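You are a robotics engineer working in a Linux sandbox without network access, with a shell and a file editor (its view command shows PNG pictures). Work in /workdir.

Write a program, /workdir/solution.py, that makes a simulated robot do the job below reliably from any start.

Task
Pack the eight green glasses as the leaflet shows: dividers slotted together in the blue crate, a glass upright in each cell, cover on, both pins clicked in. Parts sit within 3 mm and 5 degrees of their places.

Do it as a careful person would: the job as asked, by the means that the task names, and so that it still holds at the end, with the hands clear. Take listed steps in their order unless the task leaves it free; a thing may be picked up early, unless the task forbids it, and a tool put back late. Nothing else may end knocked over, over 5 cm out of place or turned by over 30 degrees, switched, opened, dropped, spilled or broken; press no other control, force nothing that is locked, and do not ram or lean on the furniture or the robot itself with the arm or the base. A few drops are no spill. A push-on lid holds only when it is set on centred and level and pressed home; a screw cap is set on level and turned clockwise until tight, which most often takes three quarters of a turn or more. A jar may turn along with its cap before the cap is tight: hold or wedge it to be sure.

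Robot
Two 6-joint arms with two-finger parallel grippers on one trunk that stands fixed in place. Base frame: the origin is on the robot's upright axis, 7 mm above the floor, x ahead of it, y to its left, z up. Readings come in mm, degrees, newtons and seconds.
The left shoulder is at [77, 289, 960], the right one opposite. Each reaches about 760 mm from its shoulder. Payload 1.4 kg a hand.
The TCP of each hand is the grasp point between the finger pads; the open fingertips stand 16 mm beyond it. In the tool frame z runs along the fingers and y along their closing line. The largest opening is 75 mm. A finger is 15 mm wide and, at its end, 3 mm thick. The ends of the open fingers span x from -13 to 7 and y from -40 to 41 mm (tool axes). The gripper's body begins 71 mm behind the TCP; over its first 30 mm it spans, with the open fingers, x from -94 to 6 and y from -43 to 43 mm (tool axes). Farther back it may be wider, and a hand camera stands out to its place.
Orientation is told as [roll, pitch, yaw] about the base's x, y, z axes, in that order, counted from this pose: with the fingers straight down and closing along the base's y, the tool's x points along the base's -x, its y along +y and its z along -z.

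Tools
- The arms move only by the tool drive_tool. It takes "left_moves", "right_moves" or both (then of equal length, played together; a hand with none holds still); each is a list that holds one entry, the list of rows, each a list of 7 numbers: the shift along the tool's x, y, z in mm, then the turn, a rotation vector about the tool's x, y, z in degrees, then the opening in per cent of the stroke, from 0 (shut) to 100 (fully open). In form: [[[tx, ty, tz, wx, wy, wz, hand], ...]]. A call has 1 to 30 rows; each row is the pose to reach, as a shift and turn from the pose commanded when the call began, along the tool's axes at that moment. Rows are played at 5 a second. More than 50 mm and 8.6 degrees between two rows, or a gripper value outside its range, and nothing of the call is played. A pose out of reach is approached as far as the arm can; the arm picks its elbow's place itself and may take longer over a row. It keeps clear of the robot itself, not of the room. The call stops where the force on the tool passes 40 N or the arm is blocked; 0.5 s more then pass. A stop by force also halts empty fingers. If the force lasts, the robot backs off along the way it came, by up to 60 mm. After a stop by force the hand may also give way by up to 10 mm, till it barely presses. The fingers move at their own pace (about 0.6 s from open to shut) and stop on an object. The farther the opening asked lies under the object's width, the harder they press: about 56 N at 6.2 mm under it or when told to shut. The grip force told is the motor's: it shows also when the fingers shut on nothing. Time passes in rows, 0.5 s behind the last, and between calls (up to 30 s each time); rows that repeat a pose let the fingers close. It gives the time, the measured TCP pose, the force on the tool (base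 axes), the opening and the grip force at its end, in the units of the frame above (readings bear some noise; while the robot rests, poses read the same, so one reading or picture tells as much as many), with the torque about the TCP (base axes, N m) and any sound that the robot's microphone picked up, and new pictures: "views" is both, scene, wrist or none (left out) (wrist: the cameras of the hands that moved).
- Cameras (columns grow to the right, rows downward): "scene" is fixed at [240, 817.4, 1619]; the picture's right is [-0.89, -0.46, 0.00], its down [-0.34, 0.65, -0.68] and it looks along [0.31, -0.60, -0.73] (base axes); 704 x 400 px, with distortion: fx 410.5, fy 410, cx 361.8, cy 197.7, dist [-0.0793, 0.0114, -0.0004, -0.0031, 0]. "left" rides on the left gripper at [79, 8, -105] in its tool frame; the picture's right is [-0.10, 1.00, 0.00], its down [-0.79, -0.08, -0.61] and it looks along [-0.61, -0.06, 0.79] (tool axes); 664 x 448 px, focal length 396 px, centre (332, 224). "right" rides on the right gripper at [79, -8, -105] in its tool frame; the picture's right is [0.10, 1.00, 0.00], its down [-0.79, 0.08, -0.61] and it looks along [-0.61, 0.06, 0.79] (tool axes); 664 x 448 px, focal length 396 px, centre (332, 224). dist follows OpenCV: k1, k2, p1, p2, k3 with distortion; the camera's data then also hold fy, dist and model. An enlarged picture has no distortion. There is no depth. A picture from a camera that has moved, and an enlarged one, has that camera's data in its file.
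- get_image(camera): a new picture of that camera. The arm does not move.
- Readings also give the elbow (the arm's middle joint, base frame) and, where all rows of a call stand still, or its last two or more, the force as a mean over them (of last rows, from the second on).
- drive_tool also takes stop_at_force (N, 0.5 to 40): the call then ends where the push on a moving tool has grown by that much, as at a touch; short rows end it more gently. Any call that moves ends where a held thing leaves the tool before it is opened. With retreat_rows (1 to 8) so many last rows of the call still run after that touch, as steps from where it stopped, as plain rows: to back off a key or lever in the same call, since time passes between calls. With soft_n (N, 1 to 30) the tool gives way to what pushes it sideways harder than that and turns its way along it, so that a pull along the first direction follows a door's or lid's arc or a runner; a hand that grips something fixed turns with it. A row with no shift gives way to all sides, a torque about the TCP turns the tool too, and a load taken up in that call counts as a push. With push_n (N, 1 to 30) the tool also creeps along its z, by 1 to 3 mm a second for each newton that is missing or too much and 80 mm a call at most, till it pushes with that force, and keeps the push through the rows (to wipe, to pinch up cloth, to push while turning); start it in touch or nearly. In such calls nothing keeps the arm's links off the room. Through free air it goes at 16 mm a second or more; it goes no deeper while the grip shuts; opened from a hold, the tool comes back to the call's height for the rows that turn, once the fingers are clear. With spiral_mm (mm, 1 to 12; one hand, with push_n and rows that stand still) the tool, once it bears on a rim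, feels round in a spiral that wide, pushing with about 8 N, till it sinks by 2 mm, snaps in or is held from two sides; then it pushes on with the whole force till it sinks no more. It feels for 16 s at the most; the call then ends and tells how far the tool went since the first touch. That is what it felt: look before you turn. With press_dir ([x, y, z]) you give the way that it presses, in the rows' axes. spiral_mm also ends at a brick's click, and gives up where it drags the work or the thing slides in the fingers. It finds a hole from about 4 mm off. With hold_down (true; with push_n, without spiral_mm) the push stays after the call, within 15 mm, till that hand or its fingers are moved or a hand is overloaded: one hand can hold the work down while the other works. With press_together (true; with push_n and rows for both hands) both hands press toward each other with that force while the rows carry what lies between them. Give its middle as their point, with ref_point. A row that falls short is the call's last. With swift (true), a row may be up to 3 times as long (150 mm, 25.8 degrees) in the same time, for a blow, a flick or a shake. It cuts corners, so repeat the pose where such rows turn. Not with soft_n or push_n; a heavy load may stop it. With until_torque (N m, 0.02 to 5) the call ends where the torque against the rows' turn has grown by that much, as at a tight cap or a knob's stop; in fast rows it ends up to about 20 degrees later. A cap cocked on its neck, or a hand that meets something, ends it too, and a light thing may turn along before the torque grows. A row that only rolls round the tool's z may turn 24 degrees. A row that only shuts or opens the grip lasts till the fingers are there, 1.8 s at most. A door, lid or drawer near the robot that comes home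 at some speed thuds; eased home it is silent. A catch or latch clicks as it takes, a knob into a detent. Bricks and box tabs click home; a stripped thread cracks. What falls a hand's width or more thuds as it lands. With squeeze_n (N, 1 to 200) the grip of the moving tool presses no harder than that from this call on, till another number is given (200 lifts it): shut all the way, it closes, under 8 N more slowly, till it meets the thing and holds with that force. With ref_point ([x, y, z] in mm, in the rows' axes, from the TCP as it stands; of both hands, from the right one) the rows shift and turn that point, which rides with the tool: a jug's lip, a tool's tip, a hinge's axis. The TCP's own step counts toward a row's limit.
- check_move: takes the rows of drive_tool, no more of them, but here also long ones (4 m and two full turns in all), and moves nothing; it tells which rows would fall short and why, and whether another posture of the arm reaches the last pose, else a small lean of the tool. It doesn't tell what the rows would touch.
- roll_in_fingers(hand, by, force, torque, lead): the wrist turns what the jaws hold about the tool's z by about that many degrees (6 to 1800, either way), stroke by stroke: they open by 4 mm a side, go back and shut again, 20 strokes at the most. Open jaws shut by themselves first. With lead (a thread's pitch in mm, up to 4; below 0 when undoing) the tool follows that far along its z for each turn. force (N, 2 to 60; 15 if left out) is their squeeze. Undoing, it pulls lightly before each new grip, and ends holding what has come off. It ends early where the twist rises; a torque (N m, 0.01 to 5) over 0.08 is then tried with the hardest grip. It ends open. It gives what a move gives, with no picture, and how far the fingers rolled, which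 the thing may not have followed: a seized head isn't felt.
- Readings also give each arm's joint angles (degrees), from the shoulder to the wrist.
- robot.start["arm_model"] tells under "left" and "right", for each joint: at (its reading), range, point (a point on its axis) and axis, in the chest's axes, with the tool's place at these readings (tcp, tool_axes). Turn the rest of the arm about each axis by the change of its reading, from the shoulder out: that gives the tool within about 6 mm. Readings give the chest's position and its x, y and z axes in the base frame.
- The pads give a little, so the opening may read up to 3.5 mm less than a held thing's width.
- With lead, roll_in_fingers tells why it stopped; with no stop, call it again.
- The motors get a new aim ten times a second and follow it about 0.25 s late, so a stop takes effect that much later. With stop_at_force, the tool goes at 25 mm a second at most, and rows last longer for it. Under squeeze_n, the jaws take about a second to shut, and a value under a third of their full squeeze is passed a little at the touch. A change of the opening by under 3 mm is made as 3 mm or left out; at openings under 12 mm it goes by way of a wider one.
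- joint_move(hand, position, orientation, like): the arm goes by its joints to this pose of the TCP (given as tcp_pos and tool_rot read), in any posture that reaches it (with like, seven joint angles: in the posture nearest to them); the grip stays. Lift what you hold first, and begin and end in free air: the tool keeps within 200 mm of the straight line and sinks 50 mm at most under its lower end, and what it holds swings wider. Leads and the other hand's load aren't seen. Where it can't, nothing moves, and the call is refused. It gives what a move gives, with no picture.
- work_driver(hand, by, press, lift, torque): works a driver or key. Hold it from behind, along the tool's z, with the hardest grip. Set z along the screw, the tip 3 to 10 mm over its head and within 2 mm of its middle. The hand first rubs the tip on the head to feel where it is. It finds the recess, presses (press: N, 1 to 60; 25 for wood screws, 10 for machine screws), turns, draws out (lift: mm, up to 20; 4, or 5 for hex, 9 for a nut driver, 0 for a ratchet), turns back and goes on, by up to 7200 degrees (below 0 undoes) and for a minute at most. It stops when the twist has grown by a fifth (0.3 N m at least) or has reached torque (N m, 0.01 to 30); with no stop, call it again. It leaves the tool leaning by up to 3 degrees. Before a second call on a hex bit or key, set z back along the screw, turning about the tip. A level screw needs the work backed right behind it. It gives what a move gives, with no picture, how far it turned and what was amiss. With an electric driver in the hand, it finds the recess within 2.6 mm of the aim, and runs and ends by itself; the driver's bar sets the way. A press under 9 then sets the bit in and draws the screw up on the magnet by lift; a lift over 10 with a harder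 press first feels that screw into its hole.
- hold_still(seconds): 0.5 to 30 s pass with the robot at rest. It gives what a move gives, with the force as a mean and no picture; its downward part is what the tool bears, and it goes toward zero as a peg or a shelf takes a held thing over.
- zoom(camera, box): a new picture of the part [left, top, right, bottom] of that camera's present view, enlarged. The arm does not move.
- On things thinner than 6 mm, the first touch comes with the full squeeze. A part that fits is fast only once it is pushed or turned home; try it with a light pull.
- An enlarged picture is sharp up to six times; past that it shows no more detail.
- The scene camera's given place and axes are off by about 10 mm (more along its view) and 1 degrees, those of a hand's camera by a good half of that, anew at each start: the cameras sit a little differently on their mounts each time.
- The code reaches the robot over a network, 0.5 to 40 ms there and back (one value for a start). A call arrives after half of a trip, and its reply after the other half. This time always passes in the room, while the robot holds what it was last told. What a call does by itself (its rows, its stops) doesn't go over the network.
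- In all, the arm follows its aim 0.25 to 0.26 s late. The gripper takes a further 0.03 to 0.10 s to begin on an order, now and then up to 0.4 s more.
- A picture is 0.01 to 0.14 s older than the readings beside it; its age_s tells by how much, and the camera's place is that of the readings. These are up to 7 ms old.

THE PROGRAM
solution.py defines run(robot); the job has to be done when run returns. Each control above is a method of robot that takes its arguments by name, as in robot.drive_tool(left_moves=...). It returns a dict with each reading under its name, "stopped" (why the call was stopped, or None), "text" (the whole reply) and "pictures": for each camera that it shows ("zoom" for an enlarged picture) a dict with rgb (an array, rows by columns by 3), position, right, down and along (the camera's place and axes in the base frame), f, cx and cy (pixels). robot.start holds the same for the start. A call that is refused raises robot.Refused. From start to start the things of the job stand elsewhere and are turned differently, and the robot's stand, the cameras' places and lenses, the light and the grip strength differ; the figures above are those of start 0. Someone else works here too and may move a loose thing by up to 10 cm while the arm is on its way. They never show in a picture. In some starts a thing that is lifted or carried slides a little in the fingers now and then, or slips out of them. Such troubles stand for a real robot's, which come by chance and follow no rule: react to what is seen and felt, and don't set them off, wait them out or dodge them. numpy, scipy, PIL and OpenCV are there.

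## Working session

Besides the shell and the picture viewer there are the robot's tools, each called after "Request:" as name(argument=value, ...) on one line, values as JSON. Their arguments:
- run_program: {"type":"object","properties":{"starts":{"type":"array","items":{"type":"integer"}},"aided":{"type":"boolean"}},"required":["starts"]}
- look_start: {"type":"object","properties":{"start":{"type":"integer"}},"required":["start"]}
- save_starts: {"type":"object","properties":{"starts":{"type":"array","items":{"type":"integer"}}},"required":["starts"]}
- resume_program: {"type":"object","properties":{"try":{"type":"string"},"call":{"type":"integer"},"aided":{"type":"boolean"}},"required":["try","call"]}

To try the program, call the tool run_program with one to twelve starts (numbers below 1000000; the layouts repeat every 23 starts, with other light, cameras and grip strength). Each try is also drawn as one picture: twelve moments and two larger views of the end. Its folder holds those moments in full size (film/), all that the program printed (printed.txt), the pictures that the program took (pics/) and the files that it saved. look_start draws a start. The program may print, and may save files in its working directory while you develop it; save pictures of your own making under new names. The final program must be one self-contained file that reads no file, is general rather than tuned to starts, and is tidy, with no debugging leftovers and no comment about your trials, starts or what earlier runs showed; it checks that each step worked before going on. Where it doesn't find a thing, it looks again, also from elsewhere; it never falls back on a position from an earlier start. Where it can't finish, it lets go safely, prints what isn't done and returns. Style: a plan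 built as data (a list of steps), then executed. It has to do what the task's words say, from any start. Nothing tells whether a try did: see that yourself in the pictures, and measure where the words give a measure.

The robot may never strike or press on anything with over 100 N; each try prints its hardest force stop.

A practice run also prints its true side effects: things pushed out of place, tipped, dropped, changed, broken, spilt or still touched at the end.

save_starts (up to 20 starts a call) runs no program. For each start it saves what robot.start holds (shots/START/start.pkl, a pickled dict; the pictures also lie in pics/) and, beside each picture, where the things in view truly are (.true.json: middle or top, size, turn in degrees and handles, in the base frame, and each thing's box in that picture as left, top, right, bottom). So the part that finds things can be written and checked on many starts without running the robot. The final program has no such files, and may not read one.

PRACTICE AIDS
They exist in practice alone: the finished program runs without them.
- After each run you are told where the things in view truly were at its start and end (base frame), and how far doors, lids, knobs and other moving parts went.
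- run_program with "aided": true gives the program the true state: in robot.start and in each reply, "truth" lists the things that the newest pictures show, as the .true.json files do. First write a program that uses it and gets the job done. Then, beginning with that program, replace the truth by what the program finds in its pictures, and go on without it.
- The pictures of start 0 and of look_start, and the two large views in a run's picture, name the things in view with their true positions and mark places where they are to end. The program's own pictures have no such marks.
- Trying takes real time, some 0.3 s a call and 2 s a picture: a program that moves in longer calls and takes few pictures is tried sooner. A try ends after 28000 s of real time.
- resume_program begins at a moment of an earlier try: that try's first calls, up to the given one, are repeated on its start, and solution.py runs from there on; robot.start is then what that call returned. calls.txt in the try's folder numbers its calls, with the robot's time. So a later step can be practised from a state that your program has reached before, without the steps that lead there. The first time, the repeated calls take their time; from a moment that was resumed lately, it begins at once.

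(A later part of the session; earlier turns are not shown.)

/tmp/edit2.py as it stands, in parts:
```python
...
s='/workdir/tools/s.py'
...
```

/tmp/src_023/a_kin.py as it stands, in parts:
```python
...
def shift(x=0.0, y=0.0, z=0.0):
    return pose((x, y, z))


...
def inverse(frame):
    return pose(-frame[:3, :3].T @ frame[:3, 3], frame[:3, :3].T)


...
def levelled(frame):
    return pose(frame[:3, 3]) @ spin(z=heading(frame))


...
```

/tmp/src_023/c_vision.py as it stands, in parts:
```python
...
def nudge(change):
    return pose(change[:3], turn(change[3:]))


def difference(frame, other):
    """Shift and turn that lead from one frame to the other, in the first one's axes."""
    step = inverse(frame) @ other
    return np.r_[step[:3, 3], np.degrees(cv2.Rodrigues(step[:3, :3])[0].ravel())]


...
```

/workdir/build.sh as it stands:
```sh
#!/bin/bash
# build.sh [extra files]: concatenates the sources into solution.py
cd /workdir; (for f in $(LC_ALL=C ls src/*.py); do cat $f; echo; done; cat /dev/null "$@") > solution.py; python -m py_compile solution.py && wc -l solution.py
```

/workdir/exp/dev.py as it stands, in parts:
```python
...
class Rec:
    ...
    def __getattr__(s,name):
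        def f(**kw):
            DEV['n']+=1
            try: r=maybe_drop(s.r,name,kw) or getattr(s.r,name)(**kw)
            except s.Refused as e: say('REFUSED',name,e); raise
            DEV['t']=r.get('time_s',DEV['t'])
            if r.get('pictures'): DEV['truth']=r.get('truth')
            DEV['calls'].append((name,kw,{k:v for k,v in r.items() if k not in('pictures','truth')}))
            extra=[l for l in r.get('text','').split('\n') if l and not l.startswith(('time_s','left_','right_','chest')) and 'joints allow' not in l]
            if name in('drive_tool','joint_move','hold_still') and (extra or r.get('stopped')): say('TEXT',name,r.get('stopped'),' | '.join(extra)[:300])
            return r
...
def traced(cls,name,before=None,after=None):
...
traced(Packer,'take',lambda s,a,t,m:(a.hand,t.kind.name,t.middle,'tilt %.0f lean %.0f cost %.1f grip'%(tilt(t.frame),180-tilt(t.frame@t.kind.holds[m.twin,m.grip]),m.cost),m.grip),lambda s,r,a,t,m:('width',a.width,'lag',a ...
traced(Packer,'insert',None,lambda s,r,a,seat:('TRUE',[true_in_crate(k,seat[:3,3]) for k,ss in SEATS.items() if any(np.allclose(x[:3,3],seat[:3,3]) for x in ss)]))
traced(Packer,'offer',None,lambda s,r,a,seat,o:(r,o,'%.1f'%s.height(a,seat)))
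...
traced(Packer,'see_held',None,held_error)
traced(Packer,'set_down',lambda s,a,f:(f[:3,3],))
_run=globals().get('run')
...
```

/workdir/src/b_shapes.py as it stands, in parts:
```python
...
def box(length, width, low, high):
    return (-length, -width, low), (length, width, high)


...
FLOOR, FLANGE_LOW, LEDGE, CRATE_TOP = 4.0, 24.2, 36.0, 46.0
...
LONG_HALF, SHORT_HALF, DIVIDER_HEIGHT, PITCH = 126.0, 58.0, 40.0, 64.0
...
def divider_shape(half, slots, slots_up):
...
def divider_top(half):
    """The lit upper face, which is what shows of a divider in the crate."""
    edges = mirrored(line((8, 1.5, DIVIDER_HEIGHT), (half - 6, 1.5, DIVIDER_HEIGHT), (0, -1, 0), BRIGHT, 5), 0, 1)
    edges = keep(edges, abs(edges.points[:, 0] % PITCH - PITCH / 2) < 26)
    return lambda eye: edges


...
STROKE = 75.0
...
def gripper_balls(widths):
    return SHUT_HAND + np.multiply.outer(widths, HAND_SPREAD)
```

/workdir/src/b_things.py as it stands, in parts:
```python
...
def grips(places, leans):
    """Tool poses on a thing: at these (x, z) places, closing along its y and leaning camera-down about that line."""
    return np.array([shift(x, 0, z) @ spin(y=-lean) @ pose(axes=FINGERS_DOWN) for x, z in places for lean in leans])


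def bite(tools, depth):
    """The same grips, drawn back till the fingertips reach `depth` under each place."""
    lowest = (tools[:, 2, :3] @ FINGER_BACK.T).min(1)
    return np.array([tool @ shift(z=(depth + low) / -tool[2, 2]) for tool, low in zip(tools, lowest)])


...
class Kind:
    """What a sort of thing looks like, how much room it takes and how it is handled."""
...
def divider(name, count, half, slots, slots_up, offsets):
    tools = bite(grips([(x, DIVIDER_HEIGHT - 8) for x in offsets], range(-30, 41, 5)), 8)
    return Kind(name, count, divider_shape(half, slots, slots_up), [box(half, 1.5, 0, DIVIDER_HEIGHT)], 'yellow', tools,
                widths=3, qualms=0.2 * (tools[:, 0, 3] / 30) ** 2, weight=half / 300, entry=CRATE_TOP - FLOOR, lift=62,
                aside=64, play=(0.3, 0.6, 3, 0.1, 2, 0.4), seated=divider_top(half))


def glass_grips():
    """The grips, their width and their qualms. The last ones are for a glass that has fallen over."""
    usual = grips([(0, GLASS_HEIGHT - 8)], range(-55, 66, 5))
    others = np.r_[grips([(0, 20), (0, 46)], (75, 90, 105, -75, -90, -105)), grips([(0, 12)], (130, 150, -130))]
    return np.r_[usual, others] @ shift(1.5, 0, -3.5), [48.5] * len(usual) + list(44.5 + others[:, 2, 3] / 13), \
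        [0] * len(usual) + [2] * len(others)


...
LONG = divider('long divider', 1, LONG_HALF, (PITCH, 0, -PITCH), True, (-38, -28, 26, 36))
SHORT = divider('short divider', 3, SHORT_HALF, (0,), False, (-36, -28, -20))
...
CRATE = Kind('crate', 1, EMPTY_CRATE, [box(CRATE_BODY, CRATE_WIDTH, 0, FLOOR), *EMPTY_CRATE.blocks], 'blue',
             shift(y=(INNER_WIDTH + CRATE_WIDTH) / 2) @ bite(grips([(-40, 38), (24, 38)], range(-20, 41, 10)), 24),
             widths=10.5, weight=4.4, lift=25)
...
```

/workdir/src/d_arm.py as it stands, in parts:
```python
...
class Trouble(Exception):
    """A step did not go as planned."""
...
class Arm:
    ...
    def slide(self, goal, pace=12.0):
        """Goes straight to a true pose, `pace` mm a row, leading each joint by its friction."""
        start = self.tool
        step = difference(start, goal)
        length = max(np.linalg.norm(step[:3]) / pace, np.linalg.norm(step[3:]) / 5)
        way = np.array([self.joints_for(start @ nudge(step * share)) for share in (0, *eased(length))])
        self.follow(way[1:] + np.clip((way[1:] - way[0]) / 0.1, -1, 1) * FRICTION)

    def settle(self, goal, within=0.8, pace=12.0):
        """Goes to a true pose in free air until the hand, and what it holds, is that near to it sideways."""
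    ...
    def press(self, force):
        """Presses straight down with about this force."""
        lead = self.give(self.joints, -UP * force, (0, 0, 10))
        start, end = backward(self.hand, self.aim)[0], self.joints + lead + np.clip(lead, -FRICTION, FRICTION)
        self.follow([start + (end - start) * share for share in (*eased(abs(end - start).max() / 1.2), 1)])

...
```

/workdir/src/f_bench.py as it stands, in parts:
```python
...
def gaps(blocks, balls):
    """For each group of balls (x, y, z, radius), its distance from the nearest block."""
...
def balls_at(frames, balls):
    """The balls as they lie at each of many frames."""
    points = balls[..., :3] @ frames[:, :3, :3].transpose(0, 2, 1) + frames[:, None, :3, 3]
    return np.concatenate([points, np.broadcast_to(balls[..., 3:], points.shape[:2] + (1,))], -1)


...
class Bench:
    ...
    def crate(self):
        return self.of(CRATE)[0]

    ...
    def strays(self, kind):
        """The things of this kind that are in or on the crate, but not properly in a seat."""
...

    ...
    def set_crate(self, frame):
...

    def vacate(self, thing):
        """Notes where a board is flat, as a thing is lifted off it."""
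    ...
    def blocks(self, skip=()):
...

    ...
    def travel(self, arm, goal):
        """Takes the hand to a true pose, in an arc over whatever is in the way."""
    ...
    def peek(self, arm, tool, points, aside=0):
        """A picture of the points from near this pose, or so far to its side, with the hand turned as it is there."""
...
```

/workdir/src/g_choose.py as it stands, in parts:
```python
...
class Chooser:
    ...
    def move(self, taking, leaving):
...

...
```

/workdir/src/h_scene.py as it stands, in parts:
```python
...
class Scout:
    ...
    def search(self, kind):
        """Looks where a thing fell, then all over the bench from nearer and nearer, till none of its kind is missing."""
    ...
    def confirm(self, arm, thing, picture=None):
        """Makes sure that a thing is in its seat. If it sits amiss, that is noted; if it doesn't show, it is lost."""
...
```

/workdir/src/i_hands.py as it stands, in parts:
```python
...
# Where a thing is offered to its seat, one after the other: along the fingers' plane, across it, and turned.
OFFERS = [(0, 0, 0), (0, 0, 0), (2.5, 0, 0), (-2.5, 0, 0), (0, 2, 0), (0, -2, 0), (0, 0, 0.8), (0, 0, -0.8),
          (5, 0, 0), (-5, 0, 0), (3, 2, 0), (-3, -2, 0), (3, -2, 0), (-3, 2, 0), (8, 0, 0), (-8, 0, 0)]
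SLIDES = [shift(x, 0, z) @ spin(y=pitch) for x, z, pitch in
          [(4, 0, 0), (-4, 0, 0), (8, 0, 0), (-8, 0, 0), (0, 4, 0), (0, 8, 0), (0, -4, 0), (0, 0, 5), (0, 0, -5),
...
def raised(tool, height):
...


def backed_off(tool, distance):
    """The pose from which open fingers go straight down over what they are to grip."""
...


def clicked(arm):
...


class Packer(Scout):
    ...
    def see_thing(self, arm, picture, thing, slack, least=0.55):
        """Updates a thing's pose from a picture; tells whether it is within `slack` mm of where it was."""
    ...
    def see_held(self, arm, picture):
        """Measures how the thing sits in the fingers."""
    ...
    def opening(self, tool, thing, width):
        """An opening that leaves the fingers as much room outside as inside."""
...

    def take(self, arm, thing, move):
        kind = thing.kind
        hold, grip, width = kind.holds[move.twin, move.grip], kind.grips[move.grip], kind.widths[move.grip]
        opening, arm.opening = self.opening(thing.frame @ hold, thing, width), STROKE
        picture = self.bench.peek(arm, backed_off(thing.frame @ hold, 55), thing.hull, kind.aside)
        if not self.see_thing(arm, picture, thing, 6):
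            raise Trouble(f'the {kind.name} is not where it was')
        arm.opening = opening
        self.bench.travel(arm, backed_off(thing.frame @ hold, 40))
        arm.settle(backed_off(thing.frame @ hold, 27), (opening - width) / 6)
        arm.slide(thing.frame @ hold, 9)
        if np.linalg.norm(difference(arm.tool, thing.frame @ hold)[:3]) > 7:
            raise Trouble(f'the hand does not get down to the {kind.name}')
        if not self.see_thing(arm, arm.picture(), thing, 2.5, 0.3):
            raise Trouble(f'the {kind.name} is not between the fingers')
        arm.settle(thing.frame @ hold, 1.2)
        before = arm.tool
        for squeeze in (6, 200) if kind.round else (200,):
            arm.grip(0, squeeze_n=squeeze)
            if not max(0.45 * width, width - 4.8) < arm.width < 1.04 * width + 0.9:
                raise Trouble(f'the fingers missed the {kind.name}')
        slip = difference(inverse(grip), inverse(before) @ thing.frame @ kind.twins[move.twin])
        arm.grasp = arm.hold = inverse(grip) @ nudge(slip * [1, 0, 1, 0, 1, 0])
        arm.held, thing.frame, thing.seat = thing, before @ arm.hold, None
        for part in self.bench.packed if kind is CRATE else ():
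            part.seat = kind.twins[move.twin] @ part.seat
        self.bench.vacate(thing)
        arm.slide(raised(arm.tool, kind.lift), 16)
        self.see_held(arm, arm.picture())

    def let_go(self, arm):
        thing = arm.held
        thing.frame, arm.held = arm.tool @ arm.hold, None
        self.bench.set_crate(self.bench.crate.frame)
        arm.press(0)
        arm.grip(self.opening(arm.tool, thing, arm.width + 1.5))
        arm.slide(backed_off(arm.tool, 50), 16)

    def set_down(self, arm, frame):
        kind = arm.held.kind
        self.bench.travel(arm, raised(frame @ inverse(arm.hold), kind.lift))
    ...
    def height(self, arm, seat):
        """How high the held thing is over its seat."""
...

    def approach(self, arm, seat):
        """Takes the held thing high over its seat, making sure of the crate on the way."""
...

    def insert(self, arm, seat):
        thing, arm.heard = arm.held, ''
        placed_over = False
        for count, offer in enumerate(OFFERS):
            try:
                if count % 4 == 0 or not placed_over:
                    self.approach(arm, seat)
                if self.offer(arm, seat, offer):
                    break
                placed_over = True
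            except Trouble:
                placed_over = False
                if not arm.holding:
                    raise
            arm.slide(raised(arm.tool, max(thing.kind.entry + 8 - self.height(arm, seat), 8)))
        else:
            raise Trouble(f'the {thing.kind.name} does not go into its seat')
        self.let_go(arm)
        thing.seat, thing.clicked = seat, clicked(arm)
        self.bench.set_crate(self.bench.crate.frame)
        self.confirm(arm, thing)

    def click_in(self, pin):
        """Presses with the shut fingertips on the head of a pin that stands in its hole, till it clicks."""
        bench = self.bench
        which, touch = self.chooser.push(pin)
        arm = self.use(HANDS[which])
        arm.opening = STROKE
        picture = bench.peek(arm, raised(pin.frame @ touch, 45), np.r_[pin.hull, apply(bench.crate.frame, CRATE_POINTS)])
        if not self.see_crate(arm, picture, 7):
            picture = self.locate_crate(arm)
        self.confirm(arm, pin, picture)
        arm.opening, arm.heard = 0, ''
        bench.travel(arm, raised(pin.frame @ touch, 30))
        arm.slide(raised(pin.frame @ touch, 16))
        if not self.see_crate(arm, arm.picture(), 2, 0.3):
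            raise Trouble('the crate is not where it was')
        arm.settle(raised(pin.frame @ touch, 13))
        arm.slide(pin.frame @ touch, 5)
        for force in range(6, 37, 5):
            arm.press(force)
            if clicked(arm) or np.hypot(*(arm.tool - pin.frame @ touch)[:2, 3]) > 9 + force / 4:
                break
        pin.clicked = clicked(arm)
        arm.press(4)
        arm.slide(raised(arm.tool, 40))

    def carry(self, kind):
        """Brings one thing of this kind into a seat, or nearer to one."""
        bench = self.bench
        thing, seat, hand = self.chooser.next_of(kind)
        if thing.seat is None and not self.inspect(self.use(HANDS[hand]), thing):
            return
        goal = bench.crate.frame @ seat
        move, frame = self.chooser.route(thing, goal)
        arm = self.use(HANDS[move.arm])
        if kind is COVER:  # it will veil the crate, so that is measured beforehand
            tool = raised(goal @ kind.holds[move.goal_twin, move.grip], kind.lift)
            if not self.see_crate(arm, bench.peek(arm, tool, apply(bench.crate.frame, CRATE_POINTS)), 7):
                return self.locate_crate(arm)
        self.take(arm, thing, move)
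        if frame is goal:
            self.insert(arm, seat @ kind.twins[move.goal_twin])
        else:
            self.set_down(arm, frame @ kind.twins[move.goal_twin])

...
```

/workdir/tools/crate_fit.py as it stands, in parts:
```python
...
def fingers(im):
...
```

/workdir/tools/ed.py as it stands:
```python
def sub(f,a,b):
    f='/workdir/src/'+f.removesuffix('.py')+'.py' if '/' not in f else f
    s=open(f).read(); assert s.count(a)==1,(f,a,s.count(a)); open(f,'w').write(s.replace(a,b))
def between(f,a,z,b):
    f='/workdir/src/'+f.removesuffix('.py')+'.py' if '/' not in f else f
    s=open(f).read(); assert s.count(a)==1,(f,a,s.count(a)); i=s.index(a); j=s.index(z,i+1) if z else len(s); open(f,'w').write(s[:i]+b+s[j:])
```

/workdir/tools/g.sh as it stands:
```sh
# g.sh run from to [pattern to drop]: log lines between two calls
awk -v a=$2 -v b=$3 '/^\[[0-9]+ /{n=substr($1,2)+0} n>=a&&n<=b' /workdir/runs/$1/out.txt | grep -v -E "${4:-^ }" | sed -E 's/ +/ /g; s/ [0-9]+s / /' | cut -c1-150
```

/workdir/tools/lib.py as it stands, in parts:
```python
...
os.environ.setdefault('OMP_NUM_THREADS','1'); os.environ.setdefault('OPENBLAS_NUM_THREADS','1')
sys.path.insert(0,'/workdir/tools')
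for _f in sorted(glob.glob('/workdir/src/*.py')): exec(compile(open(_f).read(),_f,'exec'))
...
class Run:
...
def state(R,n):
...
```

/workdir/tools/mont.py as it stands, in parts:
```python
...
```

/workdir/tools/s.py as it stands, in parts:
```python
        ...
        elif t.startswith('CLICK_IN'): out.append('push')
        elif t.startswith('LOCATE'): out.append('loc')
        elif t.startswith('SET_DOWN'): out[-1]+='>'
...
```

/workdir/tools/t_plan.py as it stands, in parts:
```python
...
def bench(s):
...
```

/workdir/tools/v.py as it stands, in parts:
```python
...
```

View /workdir/view/a.png

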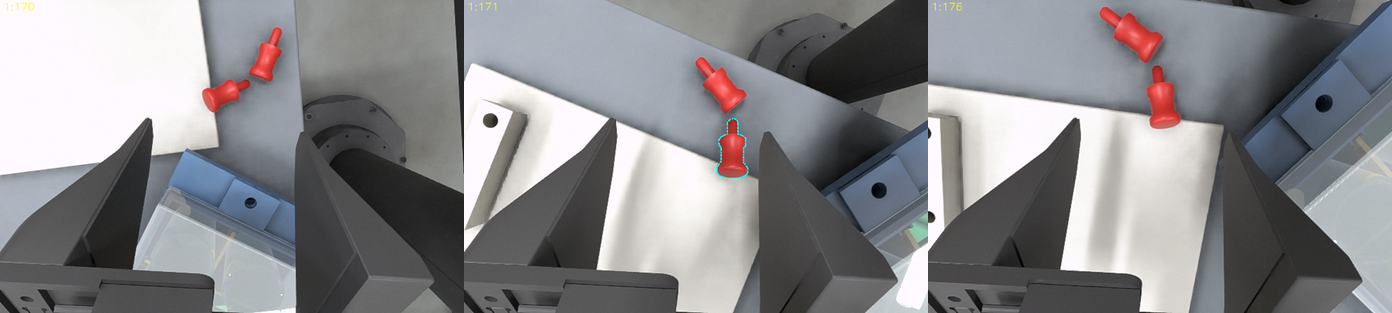

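```bash
cd /workdir && cat > /tmp/e.py <<'E'
import sys; sys.path.insert(0,'/workdir/tools')
from ed import *
between('b_things',"    tools = bite(grips([(x, DIVIDER_HEIGHT - 8)","def glass_grips",'''    places = [(x, DIVIDER_HEIGHT - 8) for x in offsets]
    deep, shallow = (bite(grips(places, range(-30, 41, 5)), depth) for depth in (14, 8))
    tools = np.r_[deep, shallow]
    qualms = 0.2 * (tools[:, 0, 3] / 30) ** 2 + np.repeat([0, 0.7], len(deep))
    return Kind(name, count, divider_shape(half, slots, slots_up), [box(half, 1.5, 0, DIVIDER_HEIGHT)], 'yellow', tools,
                widths=3, qualms=qualms, weight=half / 300, entry=CRATE_TOP - FLOOR, lift=66, aside=64,
                play=(0.3, 0.6, 3, 0.1, 2, 0.4), seated=divider_top(half))


''')
between('i_hands',"    def take(self, arm, thing, move):","    def let_go",'''    def take(self, arm, thing, move):
        kind = thing.kind
        hold, width = kind.holds[move.twin, move.grip], kind.widths[move.grip]
        opening, arm.opening = self.opening(thing.frame @ hold, thing, width), STROKE
        picture = self.bench.peek(arm, backed_off(thing.frame @ hold, 55), thing.hull, kind.aside)
        if not self.see_thing(arm, picture, thing, 6):
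            raise Trouble(f'the {kind.name} is not where it was')
        arm.opening = opening
        self.bench.travel(arm, backed_off(thing.frame @ hold, 45))
        arm.settle(backed_off(thing.frame @ hold, 30), (opening - width) / 6)
        arm.slide(thing.frame @ hold, 9)
        if np.linalg.norm(difference(arm.tool, thing.frame @ hold)[:3]) > 9:
            raise Trouble(f'the hand does not get down to the {kind.name}')
        self.pick_up(arm, thing, move, 2.5)

    def pick_up(self, arm, thing, move, slack):
        """Grips and lifts the thing that is between the open fingers."""
        kind = thing.kind
        hold, grip, width = kind.holds[move.twin, move.grip], kind.grips[move.grip], kind.widths[move.grip]
        if not self.see_thing(arm, arm.picture(), thing, slack, 0.3):
            raise Trouble(f'the {kind.name} is not between the fingers')
        arm.settle(thing.frame @ hold, 1.2)
        before = arm.tool
        for squeeze in (6, 200) if kind.round else (200,):
            arm.grip(0, squeeze_n=squeeze)
            if not max(0.45 * width, width - 4.8) < arm.width < 1.04 * width + 0.9:
                raise Trouble(f'the fingers missed the {kind.name}')
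        slip = difference(inverse(grip), inverse(before) @ thing.frame @ kind.twins[move.twin])
        arm.grasp = arm.hold = inverse(grip) @ nudge(slip * [1, 0, 1, 0, 1, 0])
        arm.held, thing.frame, thing.seat = thing, before @ arm.hold, None
        for part in self.bench.packed if kind is CRATE else ():
            part.seat = kind.twins[move.twin] @ part.seat
        self.bench.vacate(thing)
        arm.slide(raised(arm.tool, kind.lift), 16)
        self.see_held(arm, arm.picture())

    def regrip(self, arm, move):
        """Stands the held divider beside its rack and grips it anew: edge-on, a slide in the fingers hardly shows."""
        thing = arm.held
        grip = thing.kind.grips[move.grip]
        frames = np.array([levelled(thing.frame) @ shift(y=y) for y in (-14, 14)])
        frame = frames[gaps(self.bench.blocks([thing]), balls_at(frames @ grip, gripper_balls(12))).argmax()]
        self.bench.travel(arm, raised(frame @ grip, thing.kind.lift + 20))
        arm.settle(raised(frame @ grip, 45), 1.5)
        arm.slide(raised(frame @ grip, 5), 6)
        arm.held, rack, thing.frame = None, thing.frame, frame
        arm.grip(12)
        arm.slide(frame @ grip)
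        self.pick_up(arm, thing, move._replace(twin=0), 5)
        thing.frame = rack

''')
between('i_hands',"    def insert(self","    def click_in",'''    def insert(self, arm, seat, move):
        """Offers the held thing to its seat till it goes in, lets go of it and checks how it sits."""
        thing, arm.heard, in_place = arm.held, '', False
        for count, offer in enumerate(OFFERS):
            try:
                if count and count % 6 == 0 and thing.kind in (LONG, SHORT) and not self.bench.strays(thing.kind):
                    self.regrip(arm, move)
                if count % 3 == 0 or not in_place:
                    self.approach(arm, seat)
                if self.offer(arm, seat, offer):
                    break
                in_place = True
            except Trouble:
                in_place = False
                if not arm.holding:
                    raise
            arm.slide(raised(arm.tool, max(thing.kind.entry + 8 - self.height(arm, seat), 8)))
        else:
            raise Trouble(f'the {thing.kind.name} does not go into its seat')
        self.let_go(arm)
        thing.seat, thing.clicked = seat, clicked(arm)
        self.bench.set_crate(self.bench.crate.frame)
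        self.confirm(arm, thing)

''')
sub('i_hands',"""        self.bench.travel(arm, raised(frame @ grip, thing.kind.lift + 20))""","""        arm.slide(raised(arm.tool, 35))
        self.bench.travel(arm, raised(frame @ grip, thing.kind.lift + 20))""")
between('i_hands',"OFFERS = [","SLIDES = ","""OFFERS = [(0, 0, 0), (0, 0, 0), (-2.5, 0, 0), (2.5, 0, 0), (0, 2, 0), (0, -2, 0),
          (0, 0, 0), (0, 0, 0), (-2.5, 0, 0), (2.5, 0, 0), (-5, 0, 0), (5, 0, 0),
          (0, 0, 0), (0, 0, 0.8), (0, 0, -0.8), (-2, -2, 0), (2, 2, 0), (-8, 0, 0),
          (0, 0, 0), (2, -2, 0), (-2, 2, 0), (-4, 0, 0), (4, 0, 0), (8, 0, 0)]
""")
between('i_hands',"        for force in range(6, 37, 5):","    def carry",'''        with contextlib.suppress(Trouble):  # as the pin snaps home, the hand may be stopped
            for force in range(6, 36, 4):
                arm.press(force)
                if clicked(arm) or np.hypot(*(arm.tool - pin.frame @ touch)[:2, 3]) > 9 + force / 4:
                    break
            arm.press(4)
        pin.clicked = clicked(arm)
        arm.slide(raised(arm.tool, 40))

''')
sub('/workdir/exp/dev.py',"lambda s,r,a,seat:('TRUE'","lambda s,r,a,seat,m:('TRUE'")
sub('/workdir/exp/dev.py',"traced(Packer,'set_down'","traced(Packer,'regrip',lambda s,a,m:())\ntraced(Packer,'set_down'")
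sub('/workdir/exp/dev.py',"and 'joints allow' not in l]","and 'joints allow' not in l and (r.get('stopped') or 'stops so far' not in l)]")
sub('/workdir/tools/s.py',"        elif t.startswith('LOCATE'): out.append('loc')","        elif t.startswith('LOCATE'): out[-1]+='@'\n        elif t.startswith('REGRIP'): out[-1]+='G'")
E
python3 /tmp/e.py && ./build.sh exp/dev.py; grep -h -A3 "CLICK_IN" runs/024_*/out.txt | grep seat_seen | sed -E 's/.*seat_seen//' | head -12; bash tools/g.sh 024_start15 130 137 XXX;  bash tools/g.sh 024_start15 536 541 XXX; grep -h "seat_seen" runs/024_start15/out.txt | sed -E 's/ [0-9]+s//; s/ +/ /g; s/fit seat_seen//; s/ -?0\. -?0\. -?0\. ?\]/]/' | head -50 | paste - - 
```

```text
2310 solution.py
 0.85 57 [ 0.2 -1.9 -0.1 -0.1 -0.1 -0. ]
 0.86 71 [ 3.9 -2.6  1.3 -0.   0.3 -0. ]
 0.66 55 [-0.2  0.1 -0.2 -0.6  0.2 -0. ]
 0.97 63 [ 0.   0.1 -0.4 -0.3 -0.1  0. ]
 0.75 68 [-0.4 -0.4 -0.1 -0.4  0.7 -0. ]
 0.83 70 [-0.5 -0.3  0.1 -0.2  0.1 -0. ]
 1.00 67 [-0.1 -0.3 -0.9  0.4  0.3 -0. ]
 0.74 61 [-0.1 -0.1 -0.4  0.1 -0.2  0. ]
 1.00 65 [-0.1 -0.3 -0.7  0.5  0.2 -0. ]
 1.00 65 [-0.1 -0.4 -0.7  0.3  0.3 -0. ]
 0.98 64 [-0.  -0.3 -0.6  0.3  0.2 -0. ]
 0.66 54 [-0.4 -0.6 -0.1  0.  -0.2  0. ]
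[131 p48] fit see_crate 0.91 333 [-1.6 2.1 -0.5 0.6 0.6 0.2]
[131 p48] locate_crate -> [ 500.2 -147.3 740.9] 0.2913736827915511
[131 p48] CRATE_MOVE call 131 cpu 32 [('long ', 1), ('short', 3), ('cover', 1), ('glass', 8), ('pin', 2), ('pin h', 1)]
[131 p48] crate_move -> None
[131 p48] CARRY long divider 1 call 131 cpu 40
[134 p49] TAKE left long divider [618.4 152.8 775.8] tilt 0 lean 40 cost 3.9 grip 14
[136 p50] fit see_thing 0.54 104 [ 5. 3.9 -2.8 0.7 0.1 -0.2]
the long divider is not where it was
[536 p149] fit see_crate 0.93 293 [ 0.3 -0.7 0.3 -0.1 -0.1 0. ]
[536 p149] fit seat_seen 0.96 46 [-0.8 -0.4 0. 0. -0. 0. ]
[536 p149] insert -> TRUE [array([ 1.1, -0.7, 0. , 0. ])]
[536 p149] CARRY glass 4 call 536 cpu 112
[538 p150] TAKE right glass [ 406.8 -367.6 776.2] tilt 17 lean 4 cost 1.1 grip 14
[540 p151] fit see_thing 0.03 2 [ 0.1 1.9 -0.1 -1.2 0.2 -0. ]
the glass is not where it was
[179 p58]  1.00 80 [ 0. 0. -0.4]	[240 p72]  1.00 36 [ 0. -0. -0.2 0. 0.1 -0. ]
[288 p87]  1.00 36 [ 0. 0. 0.4 -0. -0.1 0. ]	[322 p94]  1.00 36 [-0. -0. 0.1 0. 0.2 -0. ]
[381 p109]  0.90 43 [-1. 0.9 0.]	[435 p126]  0.69 33 [-1.5 -0. -0.]
[472 p134]  0.67 32 [-1.7 0.9 0.]	[506 p142]  0.69 33 [-2.6 -0.3 0.]
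[536 p149]  0.96 46 [-0.8 -0.4 0.]	[580 p160]  0.65 31 [-1.8 0.9 -0.]
[621 p168]  0.98 47 [-1.4 -0.8 0.]	[660 p176]  0.77 37 [-1.8 0.5 0.]
[696 p184]  0.62 30 [-5.3 -1.2 0.]	[731 p191]  0.79 38 [-1. 0. -0.]
[733 p192]  0.60 29 [-1.8 0.1 -0.]	[733 p192]  0.67 32 [-0.7 -0.5 0.]
[733 p192]  0.72 26 [-1.7 -0.1 0.]	[733 p192]  0.77 37 [-0.9 -0. -0.]
[733 p192]  0.45 10 [-1. -0.5 -0.]	[735 p193]  0.85 41 [-1.6 -0.9 -0.]
[735 p193]  0.67 32 [-1.6 -0. 0.]	[735 p193]  0.54 26 [-2.7 -0.4 0.]
[735 p193]  0.52 25 [-1.9 0. -0.]	[769 p200]  0.83 40 [-1.1 1.4 -0.]
[771 p201]  0.50 17 [-1.1 1. -0.]	[773 p202]  0.92 44 [-0.9 0.9 0.]
[773 p202]  0.65 31 [-0.6 -0.9 -0.]	[773 p202]  0.69 33 [-1.8 -0. -0.]
[773 p202]  0.77 37 [-0.9 -0.5 -0.]	[773 p202]  0.67 32 [-2.2 -1.6 -0.]
[773 p202]  0.71 24 [-1.9 1.2 -0.]	[773 p202]  0.62 30 [-0.9 0.9 -0.]
[773 p202]  0.60 29 [-1.5 0.2 -0.]	[802 p209]  0.92 44 [-0.2 1.2 0.]
[804 p210]  0.54 19 [-1.2 0.9 -0.]	[806 p211]  0.90 43 [-1. 0.8 0.]
[806 p211]  0.69 33 [ 0. -1.5 0.]	[806 p211]  0.73 35 [-1.1 -0.2 -0.]
[806 p211]  0.71 34 [-0.2 -1. -0.]	[806 p211]  0.67 32 [-0.9 -0.5 -0.]
[806 p211]  0.66 21 [-1.3 1. -0.]	[808 p212]  0.96 46 [-2.2 1.4 0.]
[808 p212]  0.62 30 [-0.7 0.5 -0.]	[808 p212]  0.60 29 [-0.9 0.1 -0.]
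[858 p222]  0.98 264 [-0. -0.1 0.1 -0.1 0. 0. ]	[858 p222]  1.00 36 [ 0.7 1. -0.1 -0. -0. -0.1]
[898 p230]  0.83 49 [-2.1 2.2 0.2 -0.1 -0.1 0. ]	[900 p231]  0.29 20 [-1.4 1.4 0.2 -0.2 0.1 -0. ]
[902 p232]  1.00 56 [-1.9 2.1 0.7 -0.1 -0.2 -0. ]	[965 p245]  1.00 59 [-0.8 -0.6 0.4 0. -0.1 -0. ]
```

```bash
cd /workdir && python3 tools/v.py -c 3 -s 0.75 15:49,50,150,151 15:142:250,60,420,175 15:193:180,20,520,250;  cat > tools/gl.py <<'E'
from lib import *
import re
A=[]
for run in sorted(sum((glob.glob(f'/workdir/runs/{a}*') for a in sys.argv[1:]),[])):
    R=Run(run); out=[]; seen=None
    for l in open(run+'/out.txt'):
        m=re.search(r'TAKE (\w+) (\w+).*lean (\d+)',l)
        if m: kind=m[2]; lean=int(m[3])
        m=re.search(r'p(\d+)\] offer -> True',l)
        if m: ko=int(m[1])
        m=re.search(r'fit seat_seen .*\[(.*)\]',l)
        if m: seen=np.array(m[1].split(),float)[:2]
        m=re.search(r'\[(\d+) .*insert -> TRUE \[array\(\[(.*?)\]',l)
        if m and kind=='glass':
            v=np.array(m[2].split(','),float)[:3]; C=state(R,int(m[1])).bench.crate.frame; F=R.P[ko]['tool']@R.P[ko]['hold']
            A.append([lean,*(F[:3,:3].T@C[:3,:3]@v)[:2],*seen])
A=np.array(A)
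for lo,hi in ((0,8),(8,18),(18,28),(28,90)):
    m=(A[:,0]>=lo)&(A[:,0]<hi)
    if m.any(): print('lean',lo,m.sum(),'true',np.median(A[m,1:3],0),A[m,1:3].std(0),'seen',np.median(A[m,3:],0),A[m,3:].std(0))
print('seen-true',(A[:,3:]-A[:,1:3]).mean(0),(A[:,3:]-A[:,1:3]).std(0))
E
python3 tools/gl.py 024
```

```text
lean 0 8 true [-0.98  0.01] [0.81 0.82] seen [-1.   0.2] [0.41 0.69]
lean 8 9 true [-1.54  0.73] [0.85 1.02] seen [-1.4  0. ] [0.72 0.87]
lean 18 5 true [-2.43 -0.39] [1.48 0.68] seen [-2.3 -1. ] [1.6  0.74]
seen-true [-0.    0.02] [0.51 0.6 ]
```

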